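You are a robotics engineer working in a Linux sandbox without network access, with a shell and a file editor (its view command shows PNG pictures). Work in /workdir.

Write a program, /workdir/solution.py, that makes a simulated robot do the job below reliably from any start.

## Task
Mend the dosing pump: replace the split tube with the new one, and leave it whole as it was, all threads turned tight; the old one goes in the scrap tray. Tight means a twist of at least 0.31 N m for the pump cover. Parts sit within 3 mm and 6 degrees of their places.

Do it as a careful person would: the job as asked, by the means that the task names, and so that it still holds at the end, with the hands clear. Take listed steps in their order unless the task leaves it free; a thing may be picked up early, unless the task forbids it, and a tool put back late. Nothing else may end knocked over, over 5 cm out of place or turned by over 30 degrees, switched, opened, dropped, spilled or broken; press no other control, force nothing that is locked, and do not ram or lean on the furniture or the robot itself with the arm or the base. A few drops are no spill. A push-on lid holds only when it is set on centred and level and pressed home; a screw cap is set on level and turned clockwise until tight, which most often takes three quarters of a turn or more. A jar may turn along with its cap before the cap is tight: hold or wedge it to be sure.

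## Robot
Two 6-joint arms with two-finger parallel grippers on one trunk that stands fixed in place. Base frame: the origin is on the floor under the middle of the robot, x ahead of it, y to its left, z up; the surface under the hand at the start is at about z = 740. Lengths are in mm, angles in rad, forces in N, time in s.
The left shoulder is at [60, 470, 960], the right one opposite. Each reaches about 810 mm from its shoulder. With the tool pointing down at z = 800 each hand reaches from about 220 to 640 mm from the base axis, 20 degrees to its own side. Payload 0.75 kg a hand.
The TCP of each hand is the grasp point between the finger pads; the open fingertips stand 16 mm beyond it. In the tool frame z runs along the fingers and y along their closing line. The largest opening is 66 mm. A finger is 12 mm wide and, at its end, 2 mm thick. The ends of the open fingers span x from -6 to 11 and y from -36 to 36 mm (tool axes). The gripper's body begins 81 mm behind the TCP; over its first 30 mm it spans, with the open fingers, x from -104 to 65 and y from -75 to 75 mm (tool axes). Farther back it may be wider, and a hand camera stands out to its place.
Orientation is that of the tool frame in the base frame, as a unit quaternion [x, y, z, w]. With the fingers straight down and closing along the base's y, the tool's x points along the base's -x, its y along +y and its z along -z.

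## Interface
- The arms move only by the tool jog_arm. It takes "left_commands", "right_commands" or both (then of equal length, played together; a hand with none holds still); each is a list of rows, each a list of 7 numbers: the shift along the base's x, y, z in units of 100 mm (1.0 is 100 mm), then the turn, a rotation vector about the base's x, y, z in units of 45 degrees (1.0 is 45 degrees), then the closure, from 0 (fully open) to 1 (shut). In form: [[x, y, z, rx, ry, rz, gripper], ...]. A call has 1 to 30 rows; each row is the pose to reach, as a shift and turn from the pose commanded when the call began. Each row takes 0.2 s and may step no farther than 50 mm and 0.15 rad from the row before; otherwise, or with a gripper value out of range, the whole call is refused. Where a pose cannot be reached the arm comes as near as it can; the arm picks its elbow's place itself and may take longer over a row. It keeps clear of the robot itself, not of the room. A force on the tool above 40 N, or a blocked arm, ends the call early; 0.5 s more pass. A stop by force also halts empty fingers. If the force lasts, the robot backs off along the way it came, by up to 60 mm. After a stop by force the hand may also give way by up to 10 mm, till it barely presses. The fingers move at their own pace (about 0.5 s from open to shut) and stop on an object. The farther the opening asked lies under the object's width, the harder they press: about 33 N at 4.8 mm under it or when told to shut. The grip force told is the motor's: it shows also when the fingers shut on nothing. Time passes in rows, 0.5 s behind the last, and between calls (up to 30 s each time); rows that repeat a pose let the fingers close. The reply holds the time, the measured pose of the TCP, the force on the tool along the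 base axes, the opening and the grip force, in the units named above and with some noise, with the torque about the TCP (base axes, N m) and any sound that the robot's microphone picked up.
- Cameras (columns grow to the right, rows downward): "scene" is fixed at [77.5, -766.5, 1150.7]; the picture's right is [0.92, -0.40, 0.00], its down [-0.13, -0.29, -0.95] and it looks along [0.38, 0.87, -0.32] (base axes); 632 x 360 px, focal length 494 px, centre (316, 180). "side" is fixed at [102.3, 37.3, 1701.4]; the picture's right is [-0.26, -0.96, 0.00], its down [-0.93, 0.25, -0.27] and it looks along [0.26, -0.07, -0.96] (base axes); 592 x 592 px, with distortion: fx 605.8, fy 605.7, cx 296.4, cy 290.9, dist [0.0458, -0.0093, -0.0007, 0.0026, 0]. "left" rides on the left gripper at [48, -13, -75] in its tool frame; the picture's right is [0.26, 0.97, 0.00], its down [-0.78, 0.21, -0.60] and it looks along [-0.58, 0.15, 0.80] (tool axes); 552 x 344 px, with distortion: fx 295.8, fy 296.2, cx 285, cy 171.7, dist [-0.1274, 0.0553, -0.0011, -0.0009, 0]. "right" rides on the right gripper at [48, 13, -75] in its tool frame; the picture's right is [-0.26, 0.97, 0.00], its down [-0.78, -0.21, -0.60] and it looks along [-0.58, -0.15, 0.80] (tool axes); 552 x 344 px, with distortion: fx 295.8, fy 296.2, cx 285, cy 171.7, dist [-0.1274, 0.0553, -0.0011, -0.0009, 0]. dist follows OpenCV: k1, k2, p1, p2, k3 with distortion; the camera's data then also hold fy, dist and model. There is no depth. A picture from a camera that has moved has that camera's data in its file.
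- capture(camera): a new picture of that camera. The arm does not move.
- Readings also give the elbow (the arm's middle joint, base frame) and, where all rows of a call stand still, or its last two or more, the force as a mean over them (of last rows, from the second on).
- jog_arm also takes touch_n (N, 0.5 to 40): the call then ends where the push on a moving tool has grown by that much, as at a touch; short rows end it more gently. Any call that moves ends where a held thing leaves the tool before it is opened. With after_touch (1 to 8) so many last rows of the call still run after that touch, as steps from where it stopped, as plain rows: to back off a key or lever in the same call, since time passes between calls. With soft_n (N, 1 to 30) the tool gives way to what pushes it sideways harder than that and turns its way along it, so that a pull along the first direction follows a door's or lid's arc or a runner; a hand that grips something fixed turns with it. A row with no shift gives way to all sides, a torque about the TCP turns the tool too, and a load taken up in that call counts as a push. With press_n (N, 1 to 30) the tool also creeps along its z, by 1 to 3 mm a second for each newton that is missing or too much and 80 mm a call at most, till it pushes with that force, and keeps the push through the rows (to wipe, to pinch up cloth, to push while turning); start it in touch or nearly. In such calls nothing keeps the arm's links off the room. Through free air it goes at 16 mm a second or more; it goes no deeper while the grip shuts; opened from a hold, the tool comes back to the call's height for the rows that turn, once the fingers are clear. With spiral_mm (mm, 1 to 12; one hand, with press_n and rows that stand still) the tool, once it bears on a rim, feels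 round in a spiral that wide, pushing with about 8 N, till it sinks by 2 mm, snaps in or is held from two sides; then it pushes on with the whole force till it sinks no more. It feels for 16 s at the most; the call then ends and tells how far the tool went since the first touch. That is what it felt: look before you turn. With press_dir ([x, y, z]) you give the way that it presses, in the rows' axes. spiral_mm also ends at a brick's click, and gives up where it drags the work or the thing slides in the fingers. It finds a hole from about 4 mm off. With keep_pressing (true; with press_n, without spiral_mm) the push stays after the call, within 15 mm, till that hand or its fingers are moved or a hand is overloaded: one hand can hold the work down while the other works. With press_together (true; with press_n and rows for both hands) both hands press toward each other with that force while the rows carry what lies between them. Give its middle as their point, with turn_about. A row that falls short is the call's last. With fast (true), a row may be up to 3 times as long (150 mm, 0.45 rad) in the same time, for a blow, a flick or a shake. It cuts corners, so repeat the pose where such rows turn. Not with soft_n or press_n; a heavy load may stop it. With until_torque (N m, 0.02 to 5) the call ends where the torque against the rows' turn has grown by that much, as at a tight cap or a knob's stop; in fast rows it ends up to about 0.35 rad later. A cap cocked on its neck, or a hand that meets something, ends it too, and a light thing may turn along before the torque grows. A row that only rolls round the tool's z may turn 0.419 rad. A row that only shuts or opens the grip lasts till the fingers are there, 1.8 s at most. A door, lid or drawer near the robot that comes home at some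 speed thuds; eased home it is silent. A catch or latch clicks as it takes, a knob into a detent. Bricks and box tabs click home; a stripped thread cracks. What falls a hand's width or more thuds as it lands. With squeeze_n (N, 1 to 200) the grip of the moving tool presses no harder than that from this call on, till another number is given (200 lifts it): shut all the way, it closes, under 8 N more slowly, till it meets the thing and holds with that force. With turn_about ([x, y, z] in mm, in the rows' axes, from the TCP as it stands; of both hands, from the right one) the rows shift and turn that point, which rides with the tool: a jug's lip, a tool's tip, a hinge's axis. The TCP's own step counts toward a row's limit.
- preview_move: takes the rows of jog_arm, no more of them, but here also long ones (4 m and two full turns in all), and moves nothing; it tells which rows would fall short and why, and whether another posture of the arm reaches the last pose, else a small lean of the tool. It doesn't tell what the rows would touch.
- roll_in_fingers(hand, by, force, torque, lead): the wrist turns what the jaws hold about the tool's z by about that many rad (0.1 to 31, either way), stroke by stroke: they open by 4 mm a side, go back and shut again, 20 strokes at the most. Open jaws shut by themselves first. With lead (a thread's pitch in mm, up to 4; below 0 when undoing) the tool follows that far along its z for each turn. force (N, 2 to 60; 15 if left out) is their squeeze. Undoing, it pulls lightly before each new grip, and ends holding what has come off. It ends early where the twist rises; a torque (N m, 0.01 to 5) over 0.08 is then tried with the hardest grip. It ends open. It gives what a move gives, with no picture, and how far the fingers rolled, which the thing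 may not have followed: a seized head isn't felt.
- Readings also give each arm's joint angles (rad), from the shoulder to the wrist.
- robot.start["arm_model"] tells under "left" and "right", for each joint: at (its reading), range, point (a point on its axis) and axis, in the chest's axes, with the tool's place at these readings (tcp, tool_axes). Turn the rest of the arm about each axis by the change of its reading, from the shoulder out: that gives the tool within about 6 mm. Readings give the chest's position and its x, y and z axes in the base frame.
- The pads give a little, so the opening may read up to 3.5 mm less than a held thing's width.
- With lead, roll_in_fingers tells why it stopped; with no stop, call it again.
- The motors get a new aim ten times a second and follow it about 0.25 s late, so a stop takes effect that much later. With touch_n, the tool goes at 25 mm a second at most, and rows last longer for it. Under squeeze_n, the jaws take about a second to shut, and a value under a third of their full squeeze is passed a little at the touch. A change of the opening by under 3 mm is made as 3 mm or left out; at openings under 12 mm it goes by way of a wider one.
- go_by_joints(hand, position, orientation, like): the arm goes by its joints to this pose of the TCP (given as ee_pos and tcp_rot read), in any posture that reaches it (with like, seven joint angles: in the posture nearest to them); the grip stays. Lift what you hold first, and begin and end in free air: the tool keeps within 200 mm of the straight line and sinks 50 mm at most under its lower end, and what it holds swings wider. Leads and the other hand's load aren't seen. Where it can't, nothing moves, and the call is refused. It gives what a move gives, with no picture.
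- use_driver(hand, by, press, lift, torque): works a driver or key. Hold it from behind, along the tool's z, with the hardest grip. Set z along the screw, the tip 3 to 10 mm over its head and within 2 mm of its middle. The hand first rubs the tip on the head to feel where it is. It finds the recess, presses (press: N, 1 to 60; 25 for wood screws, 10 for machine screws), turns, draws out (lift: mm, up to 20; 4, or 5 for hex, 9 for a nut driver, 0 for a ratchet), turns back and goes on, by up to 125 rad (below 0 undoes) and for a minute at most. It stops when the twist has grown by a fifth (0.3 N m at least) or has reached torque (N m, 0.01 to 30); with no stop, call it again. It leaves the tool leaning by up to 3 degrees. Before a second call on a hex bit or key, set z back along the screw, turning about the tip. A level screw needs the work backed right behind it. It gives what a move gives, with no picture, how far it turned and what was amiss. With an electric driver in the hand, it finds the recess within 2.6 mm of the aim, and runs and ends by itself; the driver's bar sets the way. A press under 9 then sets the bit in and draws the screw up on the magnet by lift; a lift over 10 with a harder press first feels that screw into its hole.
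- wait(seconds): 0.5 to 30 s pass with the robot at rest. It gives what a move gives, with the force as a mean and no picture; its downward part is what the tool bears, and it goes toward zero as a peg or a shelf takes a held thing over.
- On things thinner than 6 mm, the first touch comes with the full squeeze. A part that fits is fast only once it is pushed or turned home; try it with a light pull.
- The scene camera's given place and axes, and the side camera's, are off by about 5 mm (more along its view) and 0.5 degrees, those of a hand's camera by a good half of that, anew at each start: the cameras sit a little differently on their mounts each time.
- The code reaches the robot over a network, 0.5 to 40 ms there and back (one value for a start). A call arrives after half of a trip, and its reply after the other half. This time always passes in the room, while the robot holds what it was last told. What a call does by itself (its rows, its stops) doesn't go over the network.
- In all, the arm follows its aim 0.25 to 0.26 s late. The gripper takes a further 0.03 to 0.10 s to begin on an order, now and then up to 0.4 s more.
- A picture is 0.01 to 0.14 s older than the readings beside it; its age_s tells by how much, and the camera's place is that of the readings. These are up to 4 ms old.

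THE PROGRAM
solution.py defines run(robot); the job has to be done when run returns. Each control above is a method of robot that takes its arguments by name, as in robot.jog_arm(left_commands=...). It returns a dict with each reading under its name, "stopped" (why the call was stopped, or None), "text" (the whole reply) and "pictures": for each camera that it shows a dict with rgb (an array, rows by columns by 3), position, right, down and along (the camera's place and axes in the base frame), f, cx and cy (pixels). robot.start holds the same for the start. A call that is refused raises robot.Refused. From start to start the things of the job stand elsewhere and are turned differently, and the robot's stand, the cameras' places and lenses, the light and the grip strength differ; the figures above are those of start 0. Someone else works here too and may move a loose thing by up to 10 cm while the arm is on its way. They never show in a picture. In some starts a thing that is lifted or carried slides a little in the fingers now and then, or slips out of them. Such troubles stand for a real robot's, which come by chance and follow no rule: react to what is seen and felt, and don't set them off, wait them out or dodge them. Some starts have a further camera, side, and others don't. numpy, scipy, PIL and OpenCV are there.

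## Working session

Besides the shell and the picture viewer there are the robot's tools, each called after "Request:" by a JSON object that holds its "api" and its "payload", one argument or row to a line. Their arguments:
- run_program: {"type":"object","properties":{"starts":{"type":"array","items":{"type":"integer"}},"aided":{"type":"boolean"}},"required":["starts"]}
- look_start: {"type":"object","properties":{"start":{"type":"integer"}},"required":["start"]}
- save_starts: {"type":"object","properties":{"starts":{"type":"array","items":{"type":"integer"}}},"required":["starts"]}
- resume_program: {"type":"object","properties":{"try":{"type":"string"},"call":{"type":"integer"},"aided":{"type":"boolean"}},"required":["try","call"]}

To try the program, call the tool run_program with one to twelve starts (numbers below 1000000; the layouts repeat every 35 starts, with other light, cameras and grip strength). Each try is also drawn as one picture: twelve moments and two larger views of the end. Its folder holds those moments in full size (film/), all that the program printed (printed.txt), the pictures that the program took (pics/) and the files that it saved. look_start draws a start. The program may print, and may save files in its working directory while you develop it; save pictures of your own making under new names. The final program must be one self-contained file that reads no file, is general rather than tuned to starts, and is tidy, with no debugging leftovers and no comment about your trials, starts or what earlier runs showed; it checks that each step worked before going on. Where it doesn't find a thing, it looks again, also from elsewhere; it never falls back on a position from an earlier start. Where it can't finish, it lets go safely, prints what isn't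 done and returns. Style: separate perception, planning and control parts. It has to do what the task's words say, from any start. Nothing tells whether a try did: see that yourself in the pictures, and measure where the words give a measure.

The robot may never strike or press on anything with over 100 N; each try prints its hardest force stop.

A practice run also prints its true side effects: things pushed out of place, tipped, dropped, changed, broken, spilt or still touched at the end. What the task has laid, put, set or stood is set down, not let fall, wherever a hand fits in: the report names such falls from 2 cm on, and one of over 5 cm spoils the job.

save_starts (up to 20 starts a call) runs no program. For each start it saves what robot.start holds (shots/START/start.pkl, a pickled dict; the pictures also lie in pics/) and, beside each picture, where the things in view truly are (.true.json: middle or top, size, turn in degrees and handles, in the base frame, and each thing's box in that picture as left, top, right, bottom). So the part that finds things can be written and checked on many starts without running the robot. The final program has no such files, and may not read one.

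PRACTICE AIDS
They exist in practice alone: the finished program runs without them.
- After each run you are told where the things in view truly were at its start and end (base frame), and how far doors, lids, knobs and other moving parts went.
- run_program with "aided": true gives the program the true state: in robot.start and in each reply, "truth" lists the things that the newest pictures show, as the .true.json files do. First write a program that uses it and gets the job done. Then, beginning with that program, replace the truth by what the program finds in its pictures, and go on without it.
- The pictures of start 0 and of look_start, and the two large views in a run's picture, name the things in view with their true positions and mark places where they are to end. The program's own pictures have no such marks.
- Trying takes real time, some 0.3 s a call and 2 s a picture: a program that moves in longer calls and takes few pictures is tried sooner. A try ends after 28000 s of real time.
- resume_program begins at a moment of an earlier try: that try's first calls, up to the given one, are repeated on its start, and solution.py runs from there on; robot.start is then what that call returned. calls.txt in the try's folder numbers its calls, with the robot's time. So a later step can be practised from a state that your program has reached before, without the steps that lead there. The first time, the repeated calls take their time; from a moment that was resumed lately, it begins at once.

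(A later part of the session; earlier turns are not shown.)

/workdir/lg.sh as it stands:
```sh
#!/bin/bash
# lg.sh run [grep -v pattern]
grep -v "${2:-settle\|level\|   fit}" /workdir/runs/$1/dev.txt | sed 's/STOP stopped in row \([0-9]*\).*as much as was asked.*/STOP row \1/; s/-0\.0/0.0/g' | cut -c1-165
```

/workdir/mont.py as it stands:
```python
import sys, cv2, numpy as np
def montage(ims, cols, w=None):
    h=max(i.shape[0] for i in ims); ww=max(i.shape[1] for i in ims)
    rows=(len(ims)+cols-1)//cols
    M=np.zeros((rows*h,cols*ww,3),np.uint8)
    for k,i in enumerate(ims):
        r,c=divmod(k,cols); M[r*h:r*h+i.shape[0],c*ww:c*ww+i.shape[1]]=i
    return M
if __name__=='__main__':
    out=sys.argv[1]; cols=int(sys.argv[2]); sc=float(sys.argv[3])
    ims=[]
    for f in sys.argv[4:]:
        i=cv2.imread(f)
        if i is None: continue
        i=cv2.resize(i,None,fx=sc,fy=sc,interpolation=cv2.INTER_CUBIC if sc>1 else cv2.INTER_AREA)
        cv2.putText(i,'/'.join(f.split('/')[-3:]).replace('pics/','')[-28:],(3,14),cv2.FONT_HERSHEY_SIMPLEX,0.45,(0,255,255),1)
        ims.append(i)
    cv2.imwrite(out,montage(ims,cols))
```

Request:
{"api": "run_program", "payload": {
  "starts": [21,22,24,27,31,33,34,3,4,48],
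  "aided": true
}}

```text
start 21: the program ran to its end; ended at 448 s after 296 calls; force stops 0; side effects: none; picture: runs/037_start21/film.png
truly, at the start (base frame, mm): dosing pump middle [387.0, 2.0, 789.0], turned -84.0 degrees; new tube middle [345.0, 160.0, 760.0], turned -92.0 degrees; pump rotor middle [402.0, 4.0, 825.0], turned -84.0 degrees; pump cover middle [402.0, 4.0, 849.0], turned -84.0 degrees; split tube middle [375.0, 1.0, 822.0], turned -84.0 degrees; scrap tray top [390.0, -150.0, 749.0], turned -92.0 degrees; scrap tray middle [390.0, -150.0, 760.0], turned -92.0 degrees; service tray middle [406.0, -3.0, 748.0], turned -92.0 degrees; blue coupling middle [361.0, -391.0, 748.0], turned 0.0 degrees; red coupling middle [447.0, -381.0, 748.0], turned 0.0 degrees; detergent pack middle [564.0, -404.0, 822.0], turned -90.0 degrees
truly, at the end (base frame, mm): dosing pump middle [388.0, -1.0, 789.0], turned -83.0 degrees; new tube middle [378.0, -2.0, 822.0], turned -82.0 degrees; pump rotor middle [403.0, 1.0, 825.0], turned -83.0 degrees; pump cover middle [403.0, 1.0, 850.0], turned 102.0 degrees; split tube middle [391.0, -154.0, 764.0], turned -93.0 degrees; scrap tray top [390.0, -151.0, 749.0], turned -92.0 degrees; blue coupling middle [361.0, -391.0, 748.0], turned 0.0 degrees; red coupling middle [447.0, -381.0, 748.0], turned 0.0 degrees; red coupling middle [318.0, -501.0, 748.0], turned 0.0 degrees; detergent pack middle [564.0, -404.0, 822.0], turned -90.0 degrees; black plug middle [275.0, -533.0, 748.0], turned 180.0 degrees; scrap tray middle [390.0, -151.0, 760.0], turned -92.0 degrees; blue coupling middle [404.0, -551.0, 748.0], turned 0.0 degrees; rinse aid pack middle [564.0, -505.0, 822.0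], turned -90.0 degrees; blue hose middle [362.0, -625.0, 744.0]; red hose middle [447.0, -615.0, 744.0]
END 296 calls 447.8 s; cpu 21 new tubeT(-1 2 0|t0 y1) rotorT(-0 0 0|t0 y1)

start 22: the program ran to its end; ended at 651 s after 473 calls; force stops 0; side effects: none; picture: runs/037_start22/film.png
truly, at the start (base frame, mm): dosing pump middle [368.0, 13.0, 789.0], turned -81.0 degrees; new tube middle [431.0, 155.0, 760.0], turned -77.0 degrees; pump rotor middle [383.0, 16.0, 825.0], turned -81.0 degrees; pump cover middle [383.0, 16.0, 849.0], turned -81.0 degrees; split tube middle [356.0, 11.0, 822.0], turned -81.0 degrees; scrap tray top [404.0, -166.0, 749.0], turned -86.0 degrees; service tray middle [405.0, -17.0, 748.0], turned -86.0 degrees; scrap tray middle [404.0, -166.0, 760.0], turned -86.0 degrees; pump leaflet middle [709.0, 17.0, 873.0], turned -90.0 degrees; blue coupling middle [361.0, -391.0, 748.0], turned 0.0 degrees
truly, at the end (base frame, mm): dosing pump middle [365.0, 23.0, 789.0], turned -81.0 degrees; new tube middle [354.0, 21.0, 822.0], turned -81.0 degrees; pump rotor middle [380.0, 26.0, 825.0], turned -82.0 degrees; pump cover middle [380.0, 26.0, 850.0], turned 102.0 degrees; split tube middle [405.0, -174.0, 764.0], turned -87.0 degrees; scrap tray top [406.0, -168.0, 749.0], turned -86.0 degrees; blue coupling middle [361.0, -391.0, 748.0], turned 0.0 degrees; red coupling middle [447.0, -381.0, 748.0], turned 0.0 degrees; red coupling middle [318.0, -501.0, 748.0], turned 0.0 degrees; detergent pack middle [564.0, -404.0, 822.0], turned -90.0 degrees; black plug middle [275.0, -533.0, 748.0], turned 180.0 degrees; scrap tray middle [406.0, -168.0, 760.0], turned -86.0 degrees; blue coupling middle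 [404.0, -551.0, 748.0], turned 0.0 degrees; rinse aid pack middle [564.0, -505.0, 822.0], turned -90.0 degrees; blue hose middle [362.0, -625.0, 744.0]; red hose middle [447.0, -615.0, 744.0]
Setback: the rotor slipped out of the fingers.
Setback: the pump is not where it was.
Setback: the pump is not where it was.
Setback: the pump is not where it was.
END 473 calls 651.2 s; cpu 39 new tubeT(0 1 0|t0 y0) rotorT(-1 0 0|t0 y-1)

start 24: the program ran to its end; ended at 471 s after 305 calls; force stops 0; side effects: none; picture: runs/037_start24/film.png
truly, at the start (base frame, mm): dosing pump middle [394.0, 79.0, 789.0], turned -97.0 degrees; new tube middle [446.0, 244.0, 760.0], turned 63.0 degrees; pump rotor middle [409.0, 77.0, 825.0], turned -97.0 degrees; pump cover middle [409.0, 77.0, 849.0], turned -97.0 degrees; split tube middle [382.0, 80.0, 822.0], turned -97.0 degrees; scrap tray top [410.0, -72.0, 749.0], turned -91.0 degrees; scrap tray middle [410.0, -72.0, 760.0], turned -91.0 degrees; service tray middle [422.0, 76.0, 748.0], turned -91.0 degrees; pump leaflet middle [703.0, 124.0, 873.0], turned -93.0 degrees; blue coupling middle [361.0, -341.0, 748.0], turned 0.0 degrees; red coupling middle [447.0, -331.0, 748.0], turned 0.0 degrees; detergent pack middle [564.0, -355.0, 822.0], turned -90.0 degrees
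truly, at the end (base frame, mm): dosing pump middle [396.0, 78.0, 789.0], turned -97.0 degrees; new tube middle [385.0, 79.0, 822.0], turned -96.0 degrees; pump rotor middle [411.0, 76.0, 825.0], turned -96.0 degrees; pump cover middle [411.0, 76.0, 850.0], turned -91.0 degrees; split tube middle [441.0, -73.0, 764.0], turned -92.0 degrees; scrap tray top [411.0, -73.0, 749.0], turned -91.0 degrees; blue coupling middle [361.0, -341.0, 748.0], turned 0.0 degrees; red coupling middle [318.0, -451.0, 748.0], turned 0.0 degrees; black plug middle [275.0, -483.0, 748.0], turned 180.0 degrees; red coupling middle [447.0, -331.0, 748.0], turned 0.0 degrees; blue coupling middle [404.0, -501.0, 748.0], turned 0.0 degrees; detergent pack middle [564.0, -355.0, 822.0], turned -90.0 degrees; rinse aid pack middle [564.0, -456.0, 822.0], turned -90.0 degrees; blue hose middle [362.0, -575.0, 744.0]; red hose middle [447.0, -565.0, 744.0]; scrap tray middle [411.0, -73.0, 760.0], turned -91.0 degrees
END 305 calls 471.2 s; cpu 33 new tubeT(-0 1 0|t0 y1) rotorT(0 0 0|t0 y1)

start 27: the program ran to its end; ended at 374 s after 237 calls; force stops 1, the hardest at 49 N; side effects: none; picture: runs/037_start27/film.png
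truly, at the start (base frame, mm): dosing pump middle [437.0, 87.0, 789.0], turned -87.0 degrees; new tube middle [422.0, 261.0, 760.0], turned -104.0 degrees; pump rotor middle [452.0, 88.0, 825.0], turned -87.0 degrees; pump cover middle [452.0, 88.0, 849.0], turned -87.0 degrees; split tube middle [424.0, 86.0, 822.0], turned -87.0 degrees; scrap tray top [395.0, -55.0, 749.0], turned -90.0 degrees; scrap tray middle [395.0, -55.0, 760.0], turned -90.0 degrees; service tray middle [406.0, 93.0, 748.0], turned -90.0 degrees; blue coupling middle [361.0, -341.0, 748.0], turned 0.0 degrees; red coupling middle [447.0, -331.0, 748.0], turned 0.0 degrees; detergent pack middle [565.0, -354.0, 822.0], turned -90.0 degrees; pump leaflet middle [724.0, 132.0, 873.0], turned -79.0 degrees
truly, at the end (base frame, mm): dosing pump middle [437.0, 87.0, 789.0], turned -87.0 degrees; new tube middle [423.0, 261.0, 760.0], turned -104.0 degrees; pump rotor middle [387.0, 465.0, 758.0], turned -77.0 degrees; pump cover middle [308.0, 402.0, 763.0], turned -91.0 degrees; split tube middle [454.0, -18.0, 795.0], turned 3.0 degrees; scrap tray top [396.0, -56.0, 749.0], turned -90.0 degrees; blue coupling middle [361.0, -341.0, 748.0], turned 0.0 degrees; red coupling middle [318.0, -451.0, 748.0], turned 0.0 degrees; black plug middle [275.0, -483.0, 748.0], turned -180.0 degrees; red coupling middle [447.0, -331.0, 748.0], turned 0.0 degrees; detergent pack middle [565.0, -354.0, 822.0], turned -90.0 degrees; blue coupling middle [404.0, -501.0, 748.0], turned 0.0 degrees; rinse aid pack middle [565.0, -455.0, 822.0], turned -90.0 degrees; blue hose middle [362.0, -575.0, 744.0]; red hose middle [447.0, -565.0, 744.0]; service tray middle [407.0, 94.0, 748.0], turned -90.0 degrees
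Setback: the split tube does not go into the scrap tray.
Setback: the split tube does not go into the scrap tray.
Setback: the hand is held off the split tube.
Setback: the right hand met something.
Not done: put the split tube in the scrap tray.
Not done: fit the new tube.
Not done: fit the rotor.
Not done: screw the cover on tight.
END 237 calls 374.0 s; cpu 29 new tubeT(-167 6 -62|t0 y-17) rotorT(-380 -45 -67|t0 y10)

start 31: the program ran to its end; ended at 471 s after 321 calls; force stops 0; side effects: none; picture: runs/037_start31/film.png
truly, at the start (base frame, mm): dosing pump middle [409.0, 32.0, 789.0], turned -100.0 degrees; new tube middle [349.0, 175.0, 760.0], turned -93.0 degrees; pump rotor middle [424.0, 30.0, 825.0], turned -100.0 degrees; pump cover middle [424.0, 30.0, 849.0], turned -100.0 degrees; split tube middle [397.0, 35.0, 822.0], turned -100.0 degrees; scrap tray top [389.0, -135.0, 749.0], turned -93.0 degrees; scrap tray middle [389.0, -135.0, 760.0], turned -93.0 degrees; service tray middle [407.0, 12.0, 748.0], turned -93.0 degrees; blue coupling middle [361.0, -391.0, 748.0], turned 0.0 degrees; red coupling middle [447.0, -381.0, 748.0], turned 0.0 degrees; detergent pack middle [564.0, -404.0, 822.0], turned -90.0 degrees
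truly, at the end (base frame, mm): dosing pump middle [409.0, 31.0, 789.0], turned -101.0 degrees; new tube middle [399.0, 33.0, 822.0], turned -100.0 degrees; pump rotor middle [424.0, 28.0, 825.0], turned -101.0 degrees; pump cover middle [424.0, 28.0, 850.0], turned -111.0 degrees; split tube middle [391.0, -137.0, 764.0], turned -94.0 degrees; scrap tray top [390.0, -136.0, 749.0], turned -93.0 degrees; blue coupling middle [361.0, -391.0, 748.0], turned 0.0 degrees; red coupling middle [318.0, -501.0, 748.0], turned 0.0 degrees; red coupling middle [447.0, -381.0, 748.0], turned 0.0 degrees; black plug middle [275.0, -533.0, 748.0], turned 180.0 degrees; detergent pack middle [564.0, -404.0, 822.0], turned -90.0 degrees; blue coupling middle [404.0, -551.0, 748.0], turned 0.0 degrees; scrap tray middle [390.0, -136.0, 760.0], turned -93.0 degrees; rinse aid pack middle [564.0, -505.0, 822.0], turned -90.0 degrees; blue hose middle [362.0, -625.0, 744.0]; red hose middle [447.0, -615.0, 744.0]
END 321 calls 470.5 s; cpu 26 new tubeT(-0 2 0|t0 y0) rotorT(-0 -1 0|t0 y0)

start 33: the program ran to its end; ended at 451 s after 310 calls; force stops 0; side effects: none; picture: runs/037_start33/film.png
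truly, at the start (base frame, mm): dosing pump middle [395.0, 121.0, 789.0], turned -80.0 degrees; new tube middle [334.0, 271.0, 760.0], turned -91.0 degrees; pump rotor middle [410.0, 124.0, 825.0], turned -80.0 degrees; pump cover middle [410.0, 124.0, 849.0], turned -80.0 degrees; split tube middle [383.0, 119.0, 822.0], turned -80.0 degrees; scrap tray top [388.0, -38.0, 749.0], turned -91.0 degrees; scrap tray middle [388.0, -38.0, 760.0], turned -91.0 degrees; service tray middle [400.0, 110.0, 748.0], turned -91.0 degrees; blue coupling middle [361.0, -341.0, 748.0], turned 0.0 degrees; red coupling middle [447.0, -331.0, 748.0], turned 0.0 degrees; pump leaflet middle [711.0, 88.0, 873.0], turned -99.0 degrees; detergent pack middle [564.0, -355.0, 822.0], turned -90.0 degrees
truly, at the end (base frame, mm): dosing pump middle [396.0, 120.0, 789.0], turned -80.0 degrees; new tube middle [385.0, 118.0, 822.0], turned -80.0 degrees; pump rotor middle [410.0, 123.0, 825.0], turned -77.0 degrees; pump cover middle [410.0, 122.0, 850.0], turned 100.0 degrees; split tube middle [391.0, -42.0, 764.0], turned -90.0 degrees; scrap tray top [389.0, -39.0, 749.0], turned -91.0 degrees; blue coupling middle [361.0, -341.0, 748.0], turned 0.0 degrees; red coupling middle [318.0, -451.0, 748.0], turned 0.0 degrees; red coupling middle [447.0, -331.0, 748.0], turned 0.0 degrees; black plug middle [275.0, -483.0, 748.0], turned 180.0 degrees; detergent pack middle [564.0, -355.0, 822.0], turned -90.0 degrees; blue coupling middle [404.0, -501.0, 748.0], turned 0.0 degrees; rinse aid pack middle [564.0, -456.0, 822.0], turned -90.0 degrees; blue hose middle [362.0, -575.0, 744.0]; service tray middle [400.0, 109.0, 748.0], turned -91.0 degrees; red hose middle [447.0, -565.0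, 744.0]
END 310 calls 451.4 s; cpu 23 new tubeT(0 1 0|t0 y0) rotorT(-1 -1 0|t0 y3)

start 34: the program ran to its end; ended at 530 s after 324 calls; force stops 0; side effects: none; picture: runs/037_start34/film.png
truly, at the start (base frame, mm): dosing pump middle [422.0, -14.0, 789.0], turned -95.0 degrees; new tube middle [340.0, 153.0, 760.0], turned -92.0 degrees; pump rotor middle [437.0, -16.0, 825.0], turned -95.0 degrees; pump cover middle [437.0, -16.0, 849.0], turned -95.0 degrees; split tube middle [409.0, -13.0, 822.0], turned -95.0 degrees; scrap tray top [389.0, -157.0, 749.0], turned -92.0 degrees; scrap tray middle [389.0, -157.0, 760.0], turned -92.0 degrees; service tray middle [403.0, -9.0, 748.0], turned -92.0 degrees
truly, at the end (base frame, mm): dosing pump middle [422.0, -14.0, 789.0], turned -95.0 degrees; new tube middle [412.0, -13.0, 822.0], turned -94.0 degrees; pump rotor middle [437.0, -15.0, 825.0], turned -97.0 degrees; pump cover middle [437.0, -15.0, 850.0], turned -95.0 degrees; split tube middle [388.0, -160.0, 764.0], turned -92.0 degrees; scrap tray top [390.0, -156.0, 749.0], turned -92.0 degrees; blue coupling middle [361.0, -391.0, 748.0], turned 0.0 degrees; red coupling middle [447.0, -381.0, 748.0], turned 0.0 degrees; red coupling middle [318.0, -501.0, 748.0], turned 0.0 degrees; detergent pack middle [564.0, -404.0, 822.0], turned -90.0 degrees; black plug middle [275.0, -533.0, 748.0], turned 180.0 degrees; scrap tray middle [390.0, -156.0, 760.0], turned -92.0 degrees; blue coupling middle [404.0, -551.0, 748.0], turned 0.0 degrees; rinse aid pack middle [564.0, -505.0, 822.0], turned -90.0 degrees; blue hose middle [362.0, -625.0, 744.0]; red hose middle [447.0, -615.0, 744.0]
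Setback: the cover slipped out of the fingers.
END 324 calls 529.7 s; cpu 20 new tubeT(-1 2 0|t0 y1) rotorT(-0 0 0|t0 y-1)

start 3: the program ran to its end; ended at 436 s after 291 calls; force stops 0; side effects: none; picture: runs/037_start3/film.png
truly, at the start (base frame, mm): dosing pump middle [413.0, 15.0, 789.0], turned -96.0 degrees; new tube middle [371.0, 143.0, 760.0], turned -88.0 degrees; pump rotor middle [428.0, 14.0, 825.0], turned -96.0 degrees; pump cover middle [428.0, 14.0, 849.0], turned -96.0 degrees; split tube middle [401.0, 17.0, 822.0], turned -96.0 degrees; scrap tray top [438.0, -163.0, 749.0], turned -88.0 degrees; scrap tray middle [438.0, -163.0, 760.0], turned -88.0 degrees; service tray middle [443.0, -15.0, 748.0], turned -88.0 degrees; blue coupling middle [411.0, -441.0, 748.0], turned 0.0 degrees; red coupling middle [497.0, -431.0, 748.0], turned 0.0 degrees; pump leaflet middle [757.0, -63.0, 873.0], turned -83.0 degrees
truly, at the end (base frame, mm): dosing pump middle [414.0, 14.0, 789.0], turned -96.0 degrees; new tube middle [404.0, 15.0, 822.0], turned -96.0 degrees; pump rotor middle [429.0, 13.0, 825.0], turned -97.0 degrees; pump cover middle [429.0, 13.0, 850.0], turned 54.0 degrees; split tube middle [438.0, -167.0, 764.0], turned -88.0 degrees; scrap tray top [439.0, -164.0, 749.0], turned -88.0 degrees; blue coupling middle [411.0, -441.0, 748.0], turned 0.0 degrees; red coupling middle [497.0, -431.0, 748.0], turned 0.0 degrees; red coupling middle [368.0, -551.0, 748.0], turned 0.0 degrees; scrap tray middle [439.0, -164.0, 760.0], turned -88.0 degrees; black plug middle [325.0, -583.0, 748.0], turned 180.0 degrees; detergent pack middle [614.0, -454.0, 822.0], turned -90.0 degrees; blue coupling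 middle [454.0, -601.0, 748.0], turned 0.0 degrees; rinse aid pack middle [614.0, -555.0, 822.0], turned -90.0 degrees
END 291 calls 435.9 s; cpu 20 new tubeT(0 2 0|t0 y0) rotorT(-1 0 0|t0 y-1)

start 4: the program ran to its end; ended at 439 s after 294 calls; force stops 0; side effects: none; picture: runs/037_start4/film.png
truly, at the start (base frame, mm): dosing pump middle [456.0, 81.0, 789.0], turned -91.0 degrees; new tube middle [407.0, 224.0, 760.0], turned -93.0 degrees; pump rotor middle [471.0, 81.0, 825.0], turned -91.0 degrees; pump cover middle [471.0, 81.0, 849.0], turned -91.0 degrees; split tube middle [444.0, 82.0, 822.0], turned -91.0 degrees; scrap tray top [446.0, -87.0, 749.0], turned -93.0 degrees; scrap tray middle [446.0, -87.0, 760.0], turned -93.0 degrees; service tray middle [465.0, 61.0, 748.0], turned -93.0 degrees
truly, at the end (base frame, mm): dosing pump middle [457.0, 81.0, 789.0], turned -91.0 degrees; new tube middle [446.0, 80.0, 822.0], turned -90.0 degrees; pump rotor middle [472.0, 81.0, 825.0], turned -91.0 degrees; pump cover middle [472.0, 80.0, 850.0], turned 91.0 degrees; split tube middle [447.0, -88.0, 764.0], turned -93.0 degrees; scrap tray top [447.0, -87.0, 749.0], turned -93.0 degrees; blue coupling middle [411.0, -391.0, 748.0], turned 0.0 degrees; red coupling middle [368.0, -501.0, 748.0], turned 0.0 degrees; black plug middle [325.0, -533.0, 748.0], turned 180.0 degrees; red coupling middle [497.0, -381.0, 748.0], turned 0.0 degrees; detergent pack middle [614.0, -404.0, 822.0], turned -90.0 degrees; scrap tray middle [447.0, -87.0, 760.0], turned -93.0 degrees; rinse aid pack middle [614.0, -505.0, 822.0], turned -90.0 degrees; blue hose middle [412.0, -625.0, 744.0]; service tray middle [465.0, 60.0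, 748.0], turned -93.0 degrees; red hose middle [497.0, -615.0, 744.0]
END 294 calls 438.9 s; cpu 19 new tubeT(-0 1 0|t0 y1) rotorT(-0 -0 0|t0 y0)

start 48: the program ran to its end; ended at 444 s after 293 calls; force stops 0; side effects: none; picture: runs/037_start48/film.png
truly, at the start (base frame, mm): dosing pump middle [390.0, 31.0, 789.0], turned -101.0 degrees; new tube middle [467.0, 174.0, 760.0], turned -96.0 degrees; pump rotor middle [405.0, 28.0, 825.0], turned -101.0 degrees; pump cover middle [405.0, 28.0, 849.0], turned -101.0 degrees; split tube middle [378.0, 33.0, 822.0], turned -101.0 degrees; scrap tray top [392.0, -137.0, 749.0], turned -90.0 degrees; scrap tray middle [392.0, -137.0, 760.0], turned -90.0 degrees; service tray middle [403.0, 10.0, 748.0], turned -90.0 degrees; blue coupling middle [361.0, -391.0, 748.0], turned 0.0 degrees; red coupling middle [447.0, -381.0, 748.0], turned 0.0 degrees; detergent pack middle [564.0, -404.0, 822.0], turned -90.0 degrees; pump leaflet middle [726.0, 60.0, 873.0], turned -76.0 degrees
truly, at the end (base frame, mm): dosing pump middle [390.0, 29.0, 789.0], turned -102.0 degrees; new tube middle [380.0, 31.0, 822.0], turned -102.0 degrees; pump rotor middle [405.0, 26.0, 825.0], turned -99.0 degrees; pump cover middle [405.0, 26.0, 850.0], turned 77.0 degrees; split tube middle [395.0, -138.0, 764.0], turned -90.0 degrees; scrap tray top [393.0, -138.0, 749.0], turned -90.0 degrees; blue coupling middle [361.0, -391.0, 748.0], turned 0.0 degrees; red coupling middle [447.0, -381.0, 748.0], turned 0.0 degrees; red coupling middle [318.0, -501.0, 748.0], turned 0.0 degrees; detergent pack middle [564.0, -404.0, 822.0], turned -90.0 degrees; black plug middle [275.0, -533.0, 748.0],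 turned 180.0 degrees; blue coupling middle [404.0, -551.0, 748.0], turned 0.0 degrees; scrap tray middle [393.0, -138.0, 760.0], turned -90.0 degrees; rinse aid pack middle [564.0, -505.0, 822.0], turned -90.0 degrees; blue hose middle [362.0, -625.0, 744.0]; red hose middle [447.0, -615.0, 744.0]
END 293 calls 443.5 s; cpu 18 new tubeT(-0 2 0|t0 y0) rotorT(0 0 0|t0 y3)
```

```bash
cd /workdir && ./lg.sh 037_start3 | sed -n '/fit the rotor/,$p' | cut -c1-150; ./lg.sh 037_start27 "settle\|level" | grep -A22 "plan split" | head -40 | cut -c1-150; ./lg.sh 037_start27 | grep scrap | head -3;  ./lg.sh 037_start24 "settle\|level" | grep "scrap tray" | cut -c1-150
```

```text
Done: fit the rotor.
   plan cover left (0.0 0.0 63.0|0.0 -15.0 180.0) half [321, 560]
   plan cover left (0.0 0.0 63.0|0.0 -15.0 180.0)  [321, 556]
[231] close_on l (353.9 291.8 782.9|-15.0 0.1 90.5) s320 F 0 0 1 M 0.06 0.04 0.09 tw0.08 w 11.2
[234] rel cover (4.4 -1.3 46.7|-0.5 0.0 -0.6) T(5 -0 46|t0 y-180) 1.00 1.00 0.79 F -9 11 -2
[237] rel cover (0.1 0.5 34.4|0.0 0.1 -0.4) T(0 1 34|t0 y-180) 1.00 1.00 0.73 F 11 -12 -2
[240] rel cover (0.2 0.0 8.9|-0.2 -0.1 -7.0) T(0 0 8|t0 y174) 1.00 1.00 0.73 F -2 1 1
[241] press l (422.6 18.0 872.7|-14.3 3.7 75.0) s560 F 5 -4 11 M 0.36 0.23 -0.11 tw0.03 w 11.2
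[242] rel cover (-0.2 -0.3 3.7|0.0 -0.1 -7.2) T(-1 0 4|t0 y173) 1.00 1.00 0.70 F 5 -4 11
[249] rel cover (-0.6 -0.2 3.9|0.0 0.3 -6.7) T(-1 0 4|t0 y173) 0.83 1.00 1.00 F -12 14 -2
[252] roll l (417.5 -9.0 938.6|-5.6 -4.1 69.8) s600 F 5 -6 2 M 0.07 0.14 0.1 tw0.11 w 65.9
[262] close_on l (422.8 16.3 874.8|-0.1 0.3 74.4) s592 F 5 -6 1 M 0.0 0.01 0.07 tw0.07 w 11.2
[266] roll l (424.2 16.9 872.2|-0.4 0.0 140.1) s590 F 1 0 -5 M -0.14 0.19 0.22 tw0.22 w 11.2
   anywhere273 pump T(428.9 12.4 807|t0 y-96)
[274] roll l (405.0 35.0 933.7|0.8 0.0 -45.6) s583 F 2 -4 -2 M 0.1 0.01 0.08 tw0.08 w 65.9
[283] close_on l (426.6 19.4 870.4|0.0 0.0 -39.4) s590 F 13 -17 1 M 0.17 0.01 0.09 tw0.09 w 11.2
[285] STOP stopped in row 21 (left hand): the torque grew by the amount asked; the commanded pose is now the measured one
[285] roll l (426.0 19.2 869.5|-0.2 0.6 -130.0) s591 F 10 -10 4 M 0.02 0.14 -0.11 tw-0.11 w 11.2
[286] roll l (425.9 19.4 869.5|-0.2 0.6 -130.0) s591 F -4 3 1 M -0.11 0.05 0.42 tw0.42 w 11.2
[287] roll l (425.8 19.4 869.5|-0.3 0.7 -130.7) s591 F -5 6 1 M 0.04 0.06 0.61 tw0.61 w 11.2
Done: screw the cover on tight.
END 291 calls 435.9 s; cpu 20 new tubeT(0 2 0|t0 y0) rotorT(-1 0 0|t0 y-1)
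   plan split tube left (0.0 -71.8 26.0|0.0 -30.0 180.0)  [428, 562]
   fit121 split tube 0.59/279 c0.58 0.93/304 c0.61 (455.7 87.3 816.9|0.9 -6.4 -85.5) T(453 87.9 812|t6 y-86)
   fit126 split tube 0.73/389 c0.72 (455.5 88.6 817.3|0.9 -6.3 -85.3) T(453 87.9 812|t6 y-86)
[131] close_on l (381.8 81.4 836.5|-29.7 -8.2 92.9) s416 F 6 -6 0 M 0.07 0.14 -0.11 tw0.03 w 13.9
   fit136 split tube 0.63/327 c0.64 (378.5 23.0 858.8|-0.1 1.1 0.0) T(378 22.1 859|t1 y0)
   anywhere136 scrap tray T(396 -55 745|t0 y-90)
   fit136 scrap tray 0.24/92 c0.68 NOT SEEN T(396 -55 745|t0 y-90)
   fit138 split tube 0.64/319 c0.63 (364.3 21.1 954.2|0.2 -0.2 -0.5) T(363.5 20.1 954|t1 y-1)
   anywhere138 scrap tray T(396 -55 745|t0 y-90)
   fit138 scrap tray 0.11/28 c0.11 NOT SEEN T(396 -55 745|t0 y-90)
   fit141 split tube 0.77/297 c0.62 (343.9 -75.4 987.7|-1.3 -30.6 179.2) T(336.5 -74.1 984|t30 y179)
   anywhere141 scrap tray T(396 -55 745|t0 y-90)
   fit141 scrap tray 0.16/149 c0.39 NOT SEEN T(396 -55 745|t0 y-90)
   fit143 split tube 0.74/327 c0.57 (246.5 -70.7 975.7|-0.2 -29.2 -179.6) T(240 -70.1 973|t30 y180)
   anywhere143 scrap tray T(396 -55 745|t0 y-90)
   fit143 scrap tray 0.39/46 c0.39 NOT SEEN T(396 -55 745|t0 y-90)
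   fit145 split tube 0.70/331 c0.55 (345.6 -195.9 1010.9|-21.8 -42.2 -172.8) T(344.9 -191.9 992|t47 y-163)
   anywhere145 scrap tray T(396 -55 745|t0 y-90)
   fit145 scrap tray 0.26/175 c0.91 NOT SEEN T(396 -55 745|t0 y-90)
   fit147 split tube 0.77/326 c0.55 (249.4 -194.3 998.6|-15.6 -35.9 -175.4) T(245.7 -190.7 985|t38 y-170)
   anywhere147 scrap tray T(396 -55 745|t0 y-90)
   fit147 scrap tray 0.24/175 c0.43 NOT SEEN T(396 -55 745|t0 y-90)
   fit149 split tube 0.83/320 c0.53 (342.4 47.9 980.4|-1.4 -30.2 179.6) T(335.5 48.9 977|t30 y179)
--
   plan split tube right (0.0 -71.8 26.0|0.0 -30.0 180.0)  [493, 502]
   fit175 split tube 0.26/246 c0.31 0.84/293 c0.51 (447.2 4.1 797.2|35.1 -3.7 -4.3) T(449.4 -0 778|t34 y-5)
   plan split tube right (0.0 -71.8 26.0|0.0 -30.0 180.0)  [413, 502]
   fit178 split tube 0.29/239 c0.39 0.73/289 c0.54 (444.9 5.2 795.9|35.0 -3.0 -4.6) T(449.4 -0 778|t34 y-5)
   fit182 split tube 0.72/331 c0.48 (444.9 5.0 796.3|34.9 -2.9 -4.4) T(449.4 -0 778|t34 y-5)
[187] close_on r (439.6 -70.7 775.0|28.5 -34.3 165.8) s414 F -1 1 3 M 0.0 0.17 0.06 tw0.03 w 13.9
   fit192 split tube 0.66/314 c0.63 (449.0 12.9 841.4|-0.7 -1.5 0.5) T(452 12.1 841|t1 y0)
   anywhere192 scrap tray T(396 -56 745|t0 y-90)
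   fit192 scrap tray 0.69/96 c0.62 (446.5 -13.4 725.2|0.1 0.0 0.2) T(396 -56 745|t0 y-90)
[196] STOP stopped in row 3 (right hand): the force on the tool changed
[199] lower r (451.6 -52.1 778.6|1.5 -29.6 178.1) s506 F -5 -8 3 M 0.45 0.03 0.16 tw0.08 w 27.2
Setback: the split tube does not go into the scrap tray.
[202] lower r (452.0 -51.5 778.0|1.5 -29.6 177.8) s506 F -3 -2 3 M 0.66 0.04 0.14 tw-0.21 w 27.4
   plan split tube right (0.0 -71.8 26.0|0.0 -30.0 180.0)  [507, 503]
   anywhere209 split tube T(452.6 9.1 780|t37 y3)
   fit209 split tube 0.22/251 c0.34 0.41/271 c0.41 NOT SEEN T(452.6 9.1 780|t37 y3)
   anywhere15 scrap tray 0.60/72 c0.98 (377.4 -7.0 744.6|-0.1 0.0 179.7) 0.58/74 c0.97 (377.3 -7.2 744.5|-0.3 0.0 -0.3) T(395 -55 745|t0 y-90)
   anywhere136 scrap tray T(396 -55 745|t0 y-90)
   anywhere138 scrap tray T(396 -55 745|t0 y-90)
   anywhere17 scrap tray 0.71/118 c0.98 (427.6 -84.3 730.5|0.2 -0.1 -91.9) 0.71/117 c0.98 (427.4 -84.5 730.8|0.1 0.0 87.9) T(410 -72 745|t0 y-91)
   fit17 scrap tray 0.71/117 c0.98 0.71/118 c0.98 0.63/161 c0.93 (427.4 -84.5 730.8|0.1 0.0 87.9) T(410 -72 745|t0 y-91)
   anywhere116 scrap tray T(410 -72 745|t0 y-91)
   fit116 scrap tray 0.00/143 c0.38 NOT SEEN T(410 -72 745|t0 y-91)
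   anywhere119 scrap tray T(410 -72 745|t0 y-91)
   fit119 scrap tray 0.07/97 c0.33 NOT SEEN T(410 -72 745|t0 y-91)
   anywhere121 scrap tray T(410 -72 745|t0 y-91)
   fit121 scrap tray 0.00/68 c0.46 NOT SEEN T(410 -72 745|t0 y-91)
   anywhere123 scrap tray T(410 -72 745|t0 y-91)
   fit123 scrap tray 0.27/150 c0.96 NOT SEEN T(410 -72 745|t0 y-91)
   anywhere125 scrap tray T(410 -72 745|t0 y-91)
   fit125 scrap tray 0.00/61 c0.31 NOT SEEN T(410 -72 745|t0 y-91)
   anywhere127 scrap tray T(410 -72 745|t0 y-91)
   fit127 scrap tray 0.09/113 c0.43 NOT SEEN T(410 -72 745|t0 y-91)
   anywhere129 scrap tray T(410 -72 745|t0 y-91)
   fit129 scrap tray 0.48/83 c0.48 (427.9 -61.4 722.1|0.1 0.0 88.6) T(410 -72 745|t0 y-91)
   anywhere132 scrap tray T(410 -72 745|t0 y-91)
   fit132 scrap tray 0.05/118 c0.43 NOT SEEN T(410 -72 745|t0 y-91)
   anywhere135 scrap tray T(410 -72 745|t0 y-91)
   fit135 scrap tray 0.31/96 c0.37 NOT SEEN T(410 -72 745|t0 y-91)
   fit137 scrap tray 1.00/57 c1.00 (424.5 -58.4 744.9|0.2 0.4 88.5) T(410 -72 745|t0 y-91)
   anywhere139 scrap tray T(410 -72 745|t0 y-91)
   fit139 scrap tray 0.56/140 c0.49 (424.6 -55.6 748.7|0.2 0.4 88.4) T(410 -72 745|t0 y-91)
   anywhere149 scrap tray T(410 -72 745|t0 y-91)
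   fit149 scrap tray 0.67/245 c0.62 (424.6 -55.6 748.1|0.2 0.7 88.5) T(410 -72 745|t0 y-91)
Done: put the split tube in the scrap tray.
```

```bash
cd /workdir && ./lg.sh 037_start22 "settle\|level" | grep -B6 -A2 "Setback" | cut -c1-150
```

```text
   plan rotor left (0.0 0.0 37.0|-1.5 -4.8 162.0)  [551]
   fit86 pump 0.84/649 c0.58 (383.8 13.8 807.2|-0.4 -0.4 -84.0) T(383.8 15.3 807|t0 y-81)
   fit86 rotor 0.92/121 c0.83 0.95/115 c0.85 (382.0 15.3 809.1|0.0 0.0 -84.8) T(383 15 807|t0 y-81)
   fit91 rotor 0.87/151 c0.80 (381.4 15.2 808.6|0.0 0.1 -84.7) T(383 15 807|t0 y-81)
[96] close_on l (381.7 14.7 847.2|-5.0 1.2 77.1) s552 F -1 2 -1 M 0.01 -0.11 0.02 tw0.01 w 20.1
[97] STOP stopped in row 3 (left hand): the held thing left the tool; the commanded pose is now the measured one
Setback: the rotor slipped out of the fingers.
   spot [306. 399.] room 63
   plan rotor left (0.0 0.0 37.0|-1.5 -4.8 162.0)  [551]
--
   fit260 cover 1.00/90 c0.96 0.90/94 c0.87 (312.4 285.4 721.3|0.0 0.0 89.4) T(313 285 720.5|t0 y-88)
   fit263 cover 1.00/132 c0.94 (313.4 285.0 721.0|0.1 0.0 89.4) T(313 285 720.5|t0 y-88)
[266] close_on l (313.5 285.7 782.6|10.0 -0.2 -90.5) s335 F 3 -2 3 M 0.22 0.1 0.02 tw0.00 w 10.8
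[270] rel cover (-0.4 -2.9 45.4|-0.2 0.1 -0.2) T(0 -2 44|t1 y-180) 0.98 0.98 0.44 F -8 14 -2
[273] rel cover (1.6 -1.0 34.5|0.0 -0.1 0.0) T(2 -0 34|t1 y-180) 0.95 0.95 0.48 F 9 -11 1
   fit278 pump 0.33/556 c0.26 NOT SEEN T(383.8 14.3 807|t0 y-81)
Setback: the pump is not where it was.
[280] lower l (388.1 12.8 876.3|-10.1 -0.4 89.8) s545 F 3 -1 4 M -0.22 0.01 0.04 tw0.04 w 11.0
   anywhere287 pump 0.58/536 c0.32 (385.1 15.0 807.0|-0.6 0.0 -83.6) T(383.8 14.3 807|t0 y-81)
   fit287 pump 0.60/532 c0.33 0.58/536 c0.32 (385.0 14.9 807.0|-0.3 -0.1 -83.7) T(383.8 14.3 807|t0 y-81)
   fit287 cover 1.00/86 c0.89 (383.9 16.5 811.0|0.0 0.0 -94.1) T(384 15 810.5|t0 y88)
   fit292 cover 0.98/122 c0.90 (384.9 16.2 811.3|0.0 0.0 -94.1) T(384 15 810.5|t0 y88)
[297] close_on l (384.4 13.8 873.5|-0.2 -0.2 -94.1) s570 F 10 -15 4 M 0.25 0.34 0.14 tw0.14 w 11.0
   fit300 pump 0.26/400 c0.23 NOT SEEN T(380.8 21.3 807|t0 y-81)
Setback: the pump is not where it was.
[302] STOP stopped in row 6 (left hand): the force on the tool changed 
[304] lower l (386.6 11.3 876.3|-1.1 -0.7 -94.3) s570 F -9 12 3 M -0.1 0.04 0.06 tw0.06 w 11.0
--
[338] rel cover (-1.2 -1.2 9.7|-0.3 0.1 -7.2) T(0 0 6|t0 y173) 0.94 0.93 0.42 F -3 6 0
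[343] rel cover (-1.2 0.0 10.7|0.0 0.1 -7.4) T(2 1 6|t2 y173) 0.91 0.92 0.46 F 1 0 -3
[344] press l (383.8 13.6 873.6|2.4 0.1 -90.0) s577 F 0 1 13 M 0.33 0.12 0.02 tw0.02 w 11.0
[345] rel cover (-2.8 -1.6 7.6|-0.1 0.1 -6.1) T(0 0 4|t0 y174) 0.93 0.92 0.41 F 0 1 13
[350] rel cover (-1.7 -0.8 9.1|-0.1 0.1 -8.2) T(1 -0 4|t1 y173) 0.95 0.96 0.35 F 3 -6 7
   fit355 pump 0.33/387 c0.25 NOT SEEN T(382.8 17.3 810|t3 y-81)
Setback: the pump is not where it was.
[358] lower l (386.0 10.6 874.0|2.3 0.2 -89.2) s581 F -14 18 0 M -0.47 -0.12 0.03 tw0.03 w 11.0
   anywhere364 pump 0.61/548 c0.34 (385.3 24.4 806.7|-0.1 0.1 -83.4) T(382.8 19.3 807|t0 y-81)
```

```bash
cd /workdir && ./lg.sh 037_start22 "level" | sed -n '/fit260/,$p' | grep -v "   fit[0-9]* cover" | head -64 | cut -c1-130; python3 tools.py 2 1 037_start22:273,278,300,338 037_start27:15 037_start24:17
```

```text
   settle 1 tol 2.0 [-0.7 -0.7  0.5] 0.3
   settle 2 tol 1.0 [-0.1 -0.9  1.3] 0.2
[266] close_on l (313.5 285.7 782.6|10.0 -0.2 -90.5) s335 F 3 -2 3 M 0.22 0.1 0.02 tw0.00 w 10.8
[270] rel cover (-0.4 -2.9 45.4|-0.2 0.1 -0.2) T(0 -2 44|t1 y-180) 0.98 0.98 0.44 F -8 14 -2
   settle 2 tol 1.5 [0.5 1.4 0.5] 0.1
[273] rel cover (1.6 -1.0 34.5|0.0 -0.1 0.0) T(2 -0 34|t1 y-180) 0.95 0.95 0.48 F 9 -11 1
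   settle 4 tol 0.7 [-1.7 -2.1  1.4] 0.3
   fit278 pump 0.33/556 c0.26 NOT SEEN T(383.8 14.3 807|t0 y-81)
Setback: the pump is not where it was.
[280] lower l (388.1 12.8 876.3|-10.1 -0.4 89.8) s545 F 3 -1 4 M -0.22 0.01 0.04 tw0.04 w 11.0
   anywhere287 pump 0.58/536 c0.32 (385.1 15.0 807.0|-0.6 0.0 -83.6) T(383.8 14.3 807|t0 y-81)
   fit287 pump 0.60/532 c0.33 0.58/536 c0.32 (385.0 14.9 807.0|-0.3 -0.1 -83.7) T(383.8 14.3 807|t0 y-81)
   settle 3 tol 2.0 [-0.4 -0.6  1.6] 0.2
   settle 4 tol 1.0 [-1.9  0.9  1. ] 0.3
[297] close_on l (384.4 13.8 873.5|-0.2 -0.2 -94.1) s570 F 10 -15 4 M 0.25 0.34 0.14 tw0.14 w 11.0
   fit300 pump 0.26/400 c0.23 NOT SEEN T(380.8 21.3 807|t0 y-81)
Setback: the pump is not where it was.
[302] STOP stopped in row 6 (left hand): the force on the tool changed 
[304] lower l (386.6 11.3 876.3|-1.1 -0.7 -94.3) s570 F -9 12 3 M -0.1 0.04 0.06 tw0.06 w 11.0
   anywhere310 pump T(380.8 21.3 807|t0 y-81)
   fit310 pump 0.54/500 c0.31 (380.9 24.5 807.1|-0.4 0.5 -83.1) T(380.8 21.3 807|t0 y-81)
   anywhere310 cover 0.65/20 c0.94 (392.0 -41.8 726.3|0.0 0.0 78.1) 0.65/20 c0.94 (391.8 -41.8 726.5|0.0 0.0 -101.2) T(383 9 805.5
   settle 1 tol 2.0 [ 0.9  0.1 -3.2] 0.2
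   settle 4 tol 1.0 [ 1.6 -0.7 -1.3] 0.2
[318] close_on l (381.1 5.8 867.0|11.0 -3.2 -95.8) s599 F -9 11 9 M 0.07 0.1 0.07 tw0.05 w 11.0
[320] STOP stopped in row 3 (left hand): the torque grew by the amount asked; the commanded pose is now the measured one
[320] roll l (384.2 6.5 866.9|10.9 -3.3 -83.2) s599 F -6 11 -2 M -0.19 -0.15 0.18 tw0.22 w 11.2
[322] rel cover (3.2 3.6 18.8|5.0 6.9 -1.0) T(5 1 14|t6 y179) 0.58 0.70 0.49 F 13 -20 -1
[323] rel cover (-1.7 3.6 18.9|5.0 7.0 -0.8) T(4 0 14|t6 y179) 0.95 0.96 0.46 F 13 -20 -1
[326] rel cover (0.0 -1.9 45.6|0.1 0.4 -0.6) T(1 -1 42|t3 y179) 1.00 1.00 0.54 F 14 -20 1
   settle 1 tol 1.5 [-0.3 -0.3 -1.5] 0.3
[328] rel cover (-0.5 0.3 36.6|-0.2 0.0 -0.2) T(1 2 34|t3 y-180) 0.98 0.99 0.47 F 12 -16 1
   settle 4 tol 0.7 [-0.9 -1.5 -1. ] 0.5
[333] rel cover (-2.5 0.6 12.1|0.0 0.5 -6.5) T(-0 2 8|t1 y174) 0.90 0.89 0.45 F 2 -4 -2
   settle 4 tol 0.7 [ 1.1 -0.8  0.2] 0.3
[338] rel cover (-1.2 -1.2 9.7|-0.3 0.1 -7.2) T(0 0 6|t0 y173) 0.94 0.93 0.42 F -3 6 0
   settle 4 tol 0.7 [ 0.3 -0.2 -0.1] 0.1
[343] rel cover (-1.2 0.0 10.7|0.0 0.1 -7.4) T(2 1 6|t2 y173) 0.91 0.92 0.46 F 1 0 -3
[344] press l (383.8 13.6 873.6|2.4 0.1 -90.0) s577 F 0 1 13 M 0.33 0.12 0.02 tw0.02 w 11.0
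[345] rel cover (-2.8 -1.6 7.6|-0.1 0.1 -6.1) T(0 0 4|t0 y174) 0.93 0.92 0.41 F 0 1 13
   settle 4 tol 0.7 [0.5 0.5 1.2] 0.1
[350] rel cover (-1.7 -0.8 9.1|-0.1 0.1 -8.2) T(1 -0 4|t1 y173) 0.95 0.96 0.35 F 3 -6 7
   settle 4 tol 0.7 [-0.4  2.3 -0.4] 1.0
   fit355 pump 0.33/387 c0.25 NOT SEEN T(382.8 17.3 810|t3 y-81)
Setback: the pump is not where it was.
[358] lower l (386.0 10.6 874.0|2.3 0.2 -89.2) s581 F -14 18 0 M -0.47 -0.12 0.03 tw0.03 w 11.0
   anywhere364 pump 0.61/548 c0.34 (385.3 24.4 806.7|-0.1 0.1 -83.4) T(382.8 19.3 807|t0 y-81)
   fit364 pump 0.61/551 c0.35 0.61/548 c0.34 (385.3 24.4 806.6|-0.1 0.1 -83.4) T(382.8 19.3 807|t0 y-81)
   settle 3 tol 2.0 [-1.7  0.3  1.5] 0.3
   settle 2 tol 1.0 [ 0.8 -0.3  0.5] 0.6
[372] close_on l (385.3 24.1 873.6|0.4 0.1 -89.7) s564 F -6 8 4 M -0.1 0.01 0.09 tw0.09 w 11.0
[375] rel cover (6.9 0.8 24.3|-0.2 0.5 -6.1) T(7 2 22|t0 y174) 0.94 0.90 0.42 F 0 1 -6
[376] rel cover (6.9 0.8 24.4|-0.2 0.6 -6.1) T(7 2 22|t0 y174) 0.92 0.81 0.45 F 0 1 -6
[379] rel cover (3.7 0.6 53.1|0.4 -0.4 -0.3) T(3 2 52|t1 y-180) 0.87 0.86 0.51 F 12 -16 1
   settle 1 tol 1.5 [ 1.  -0.5 -0.1] 0.1
[381] rel cover (-1.7 -0.3 34.5|0.0 0.2 0.3) T(-3 1 34|t0 y-180) 0.86 0.85 0.42 F 4 -6 1
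   settle 4 tol 0.7 [-0.8 -0.4  1.8] 0.1
[386] rel cover (-0.5 0.7 8.8|0.1 0.1 -6.8) T(-1 1 8|t0 y173) 0.92 0.92 0.40 F 2 -5 1
[387] press l (384.8 30.6 875.0|-0.5 0.0 -90.5) s556 F -1 2 10 M 0.1 0.46 0.07 tw0.07 w 11.0
[388] rel cover (0.2 2.4 7.1|0.0 0.1 -7.1) T(-0 2 6|t2 y173) 0.88 0.88 0.39 F -1 2 10
   settle 4 tol 0.7 [ 1.4 -0.5  1.3] 0.7
[393] rel cover (-1.4 -2.3 8.1|-0.4 0.5 -7.2) T(-2 -2 6|t0 y173) 0.90 0.90 0.41 F 1 -3 -2
   settle 4 tol 0.7 [-0.8 -0.3  1.2] 0.5
[398] rel cover (-0.1 0.9 8.9|0.2 0.3 -6.3) T(-0 1 8|t1 y174) 0.90 0.90 0.40 F 8 -10 -2
```

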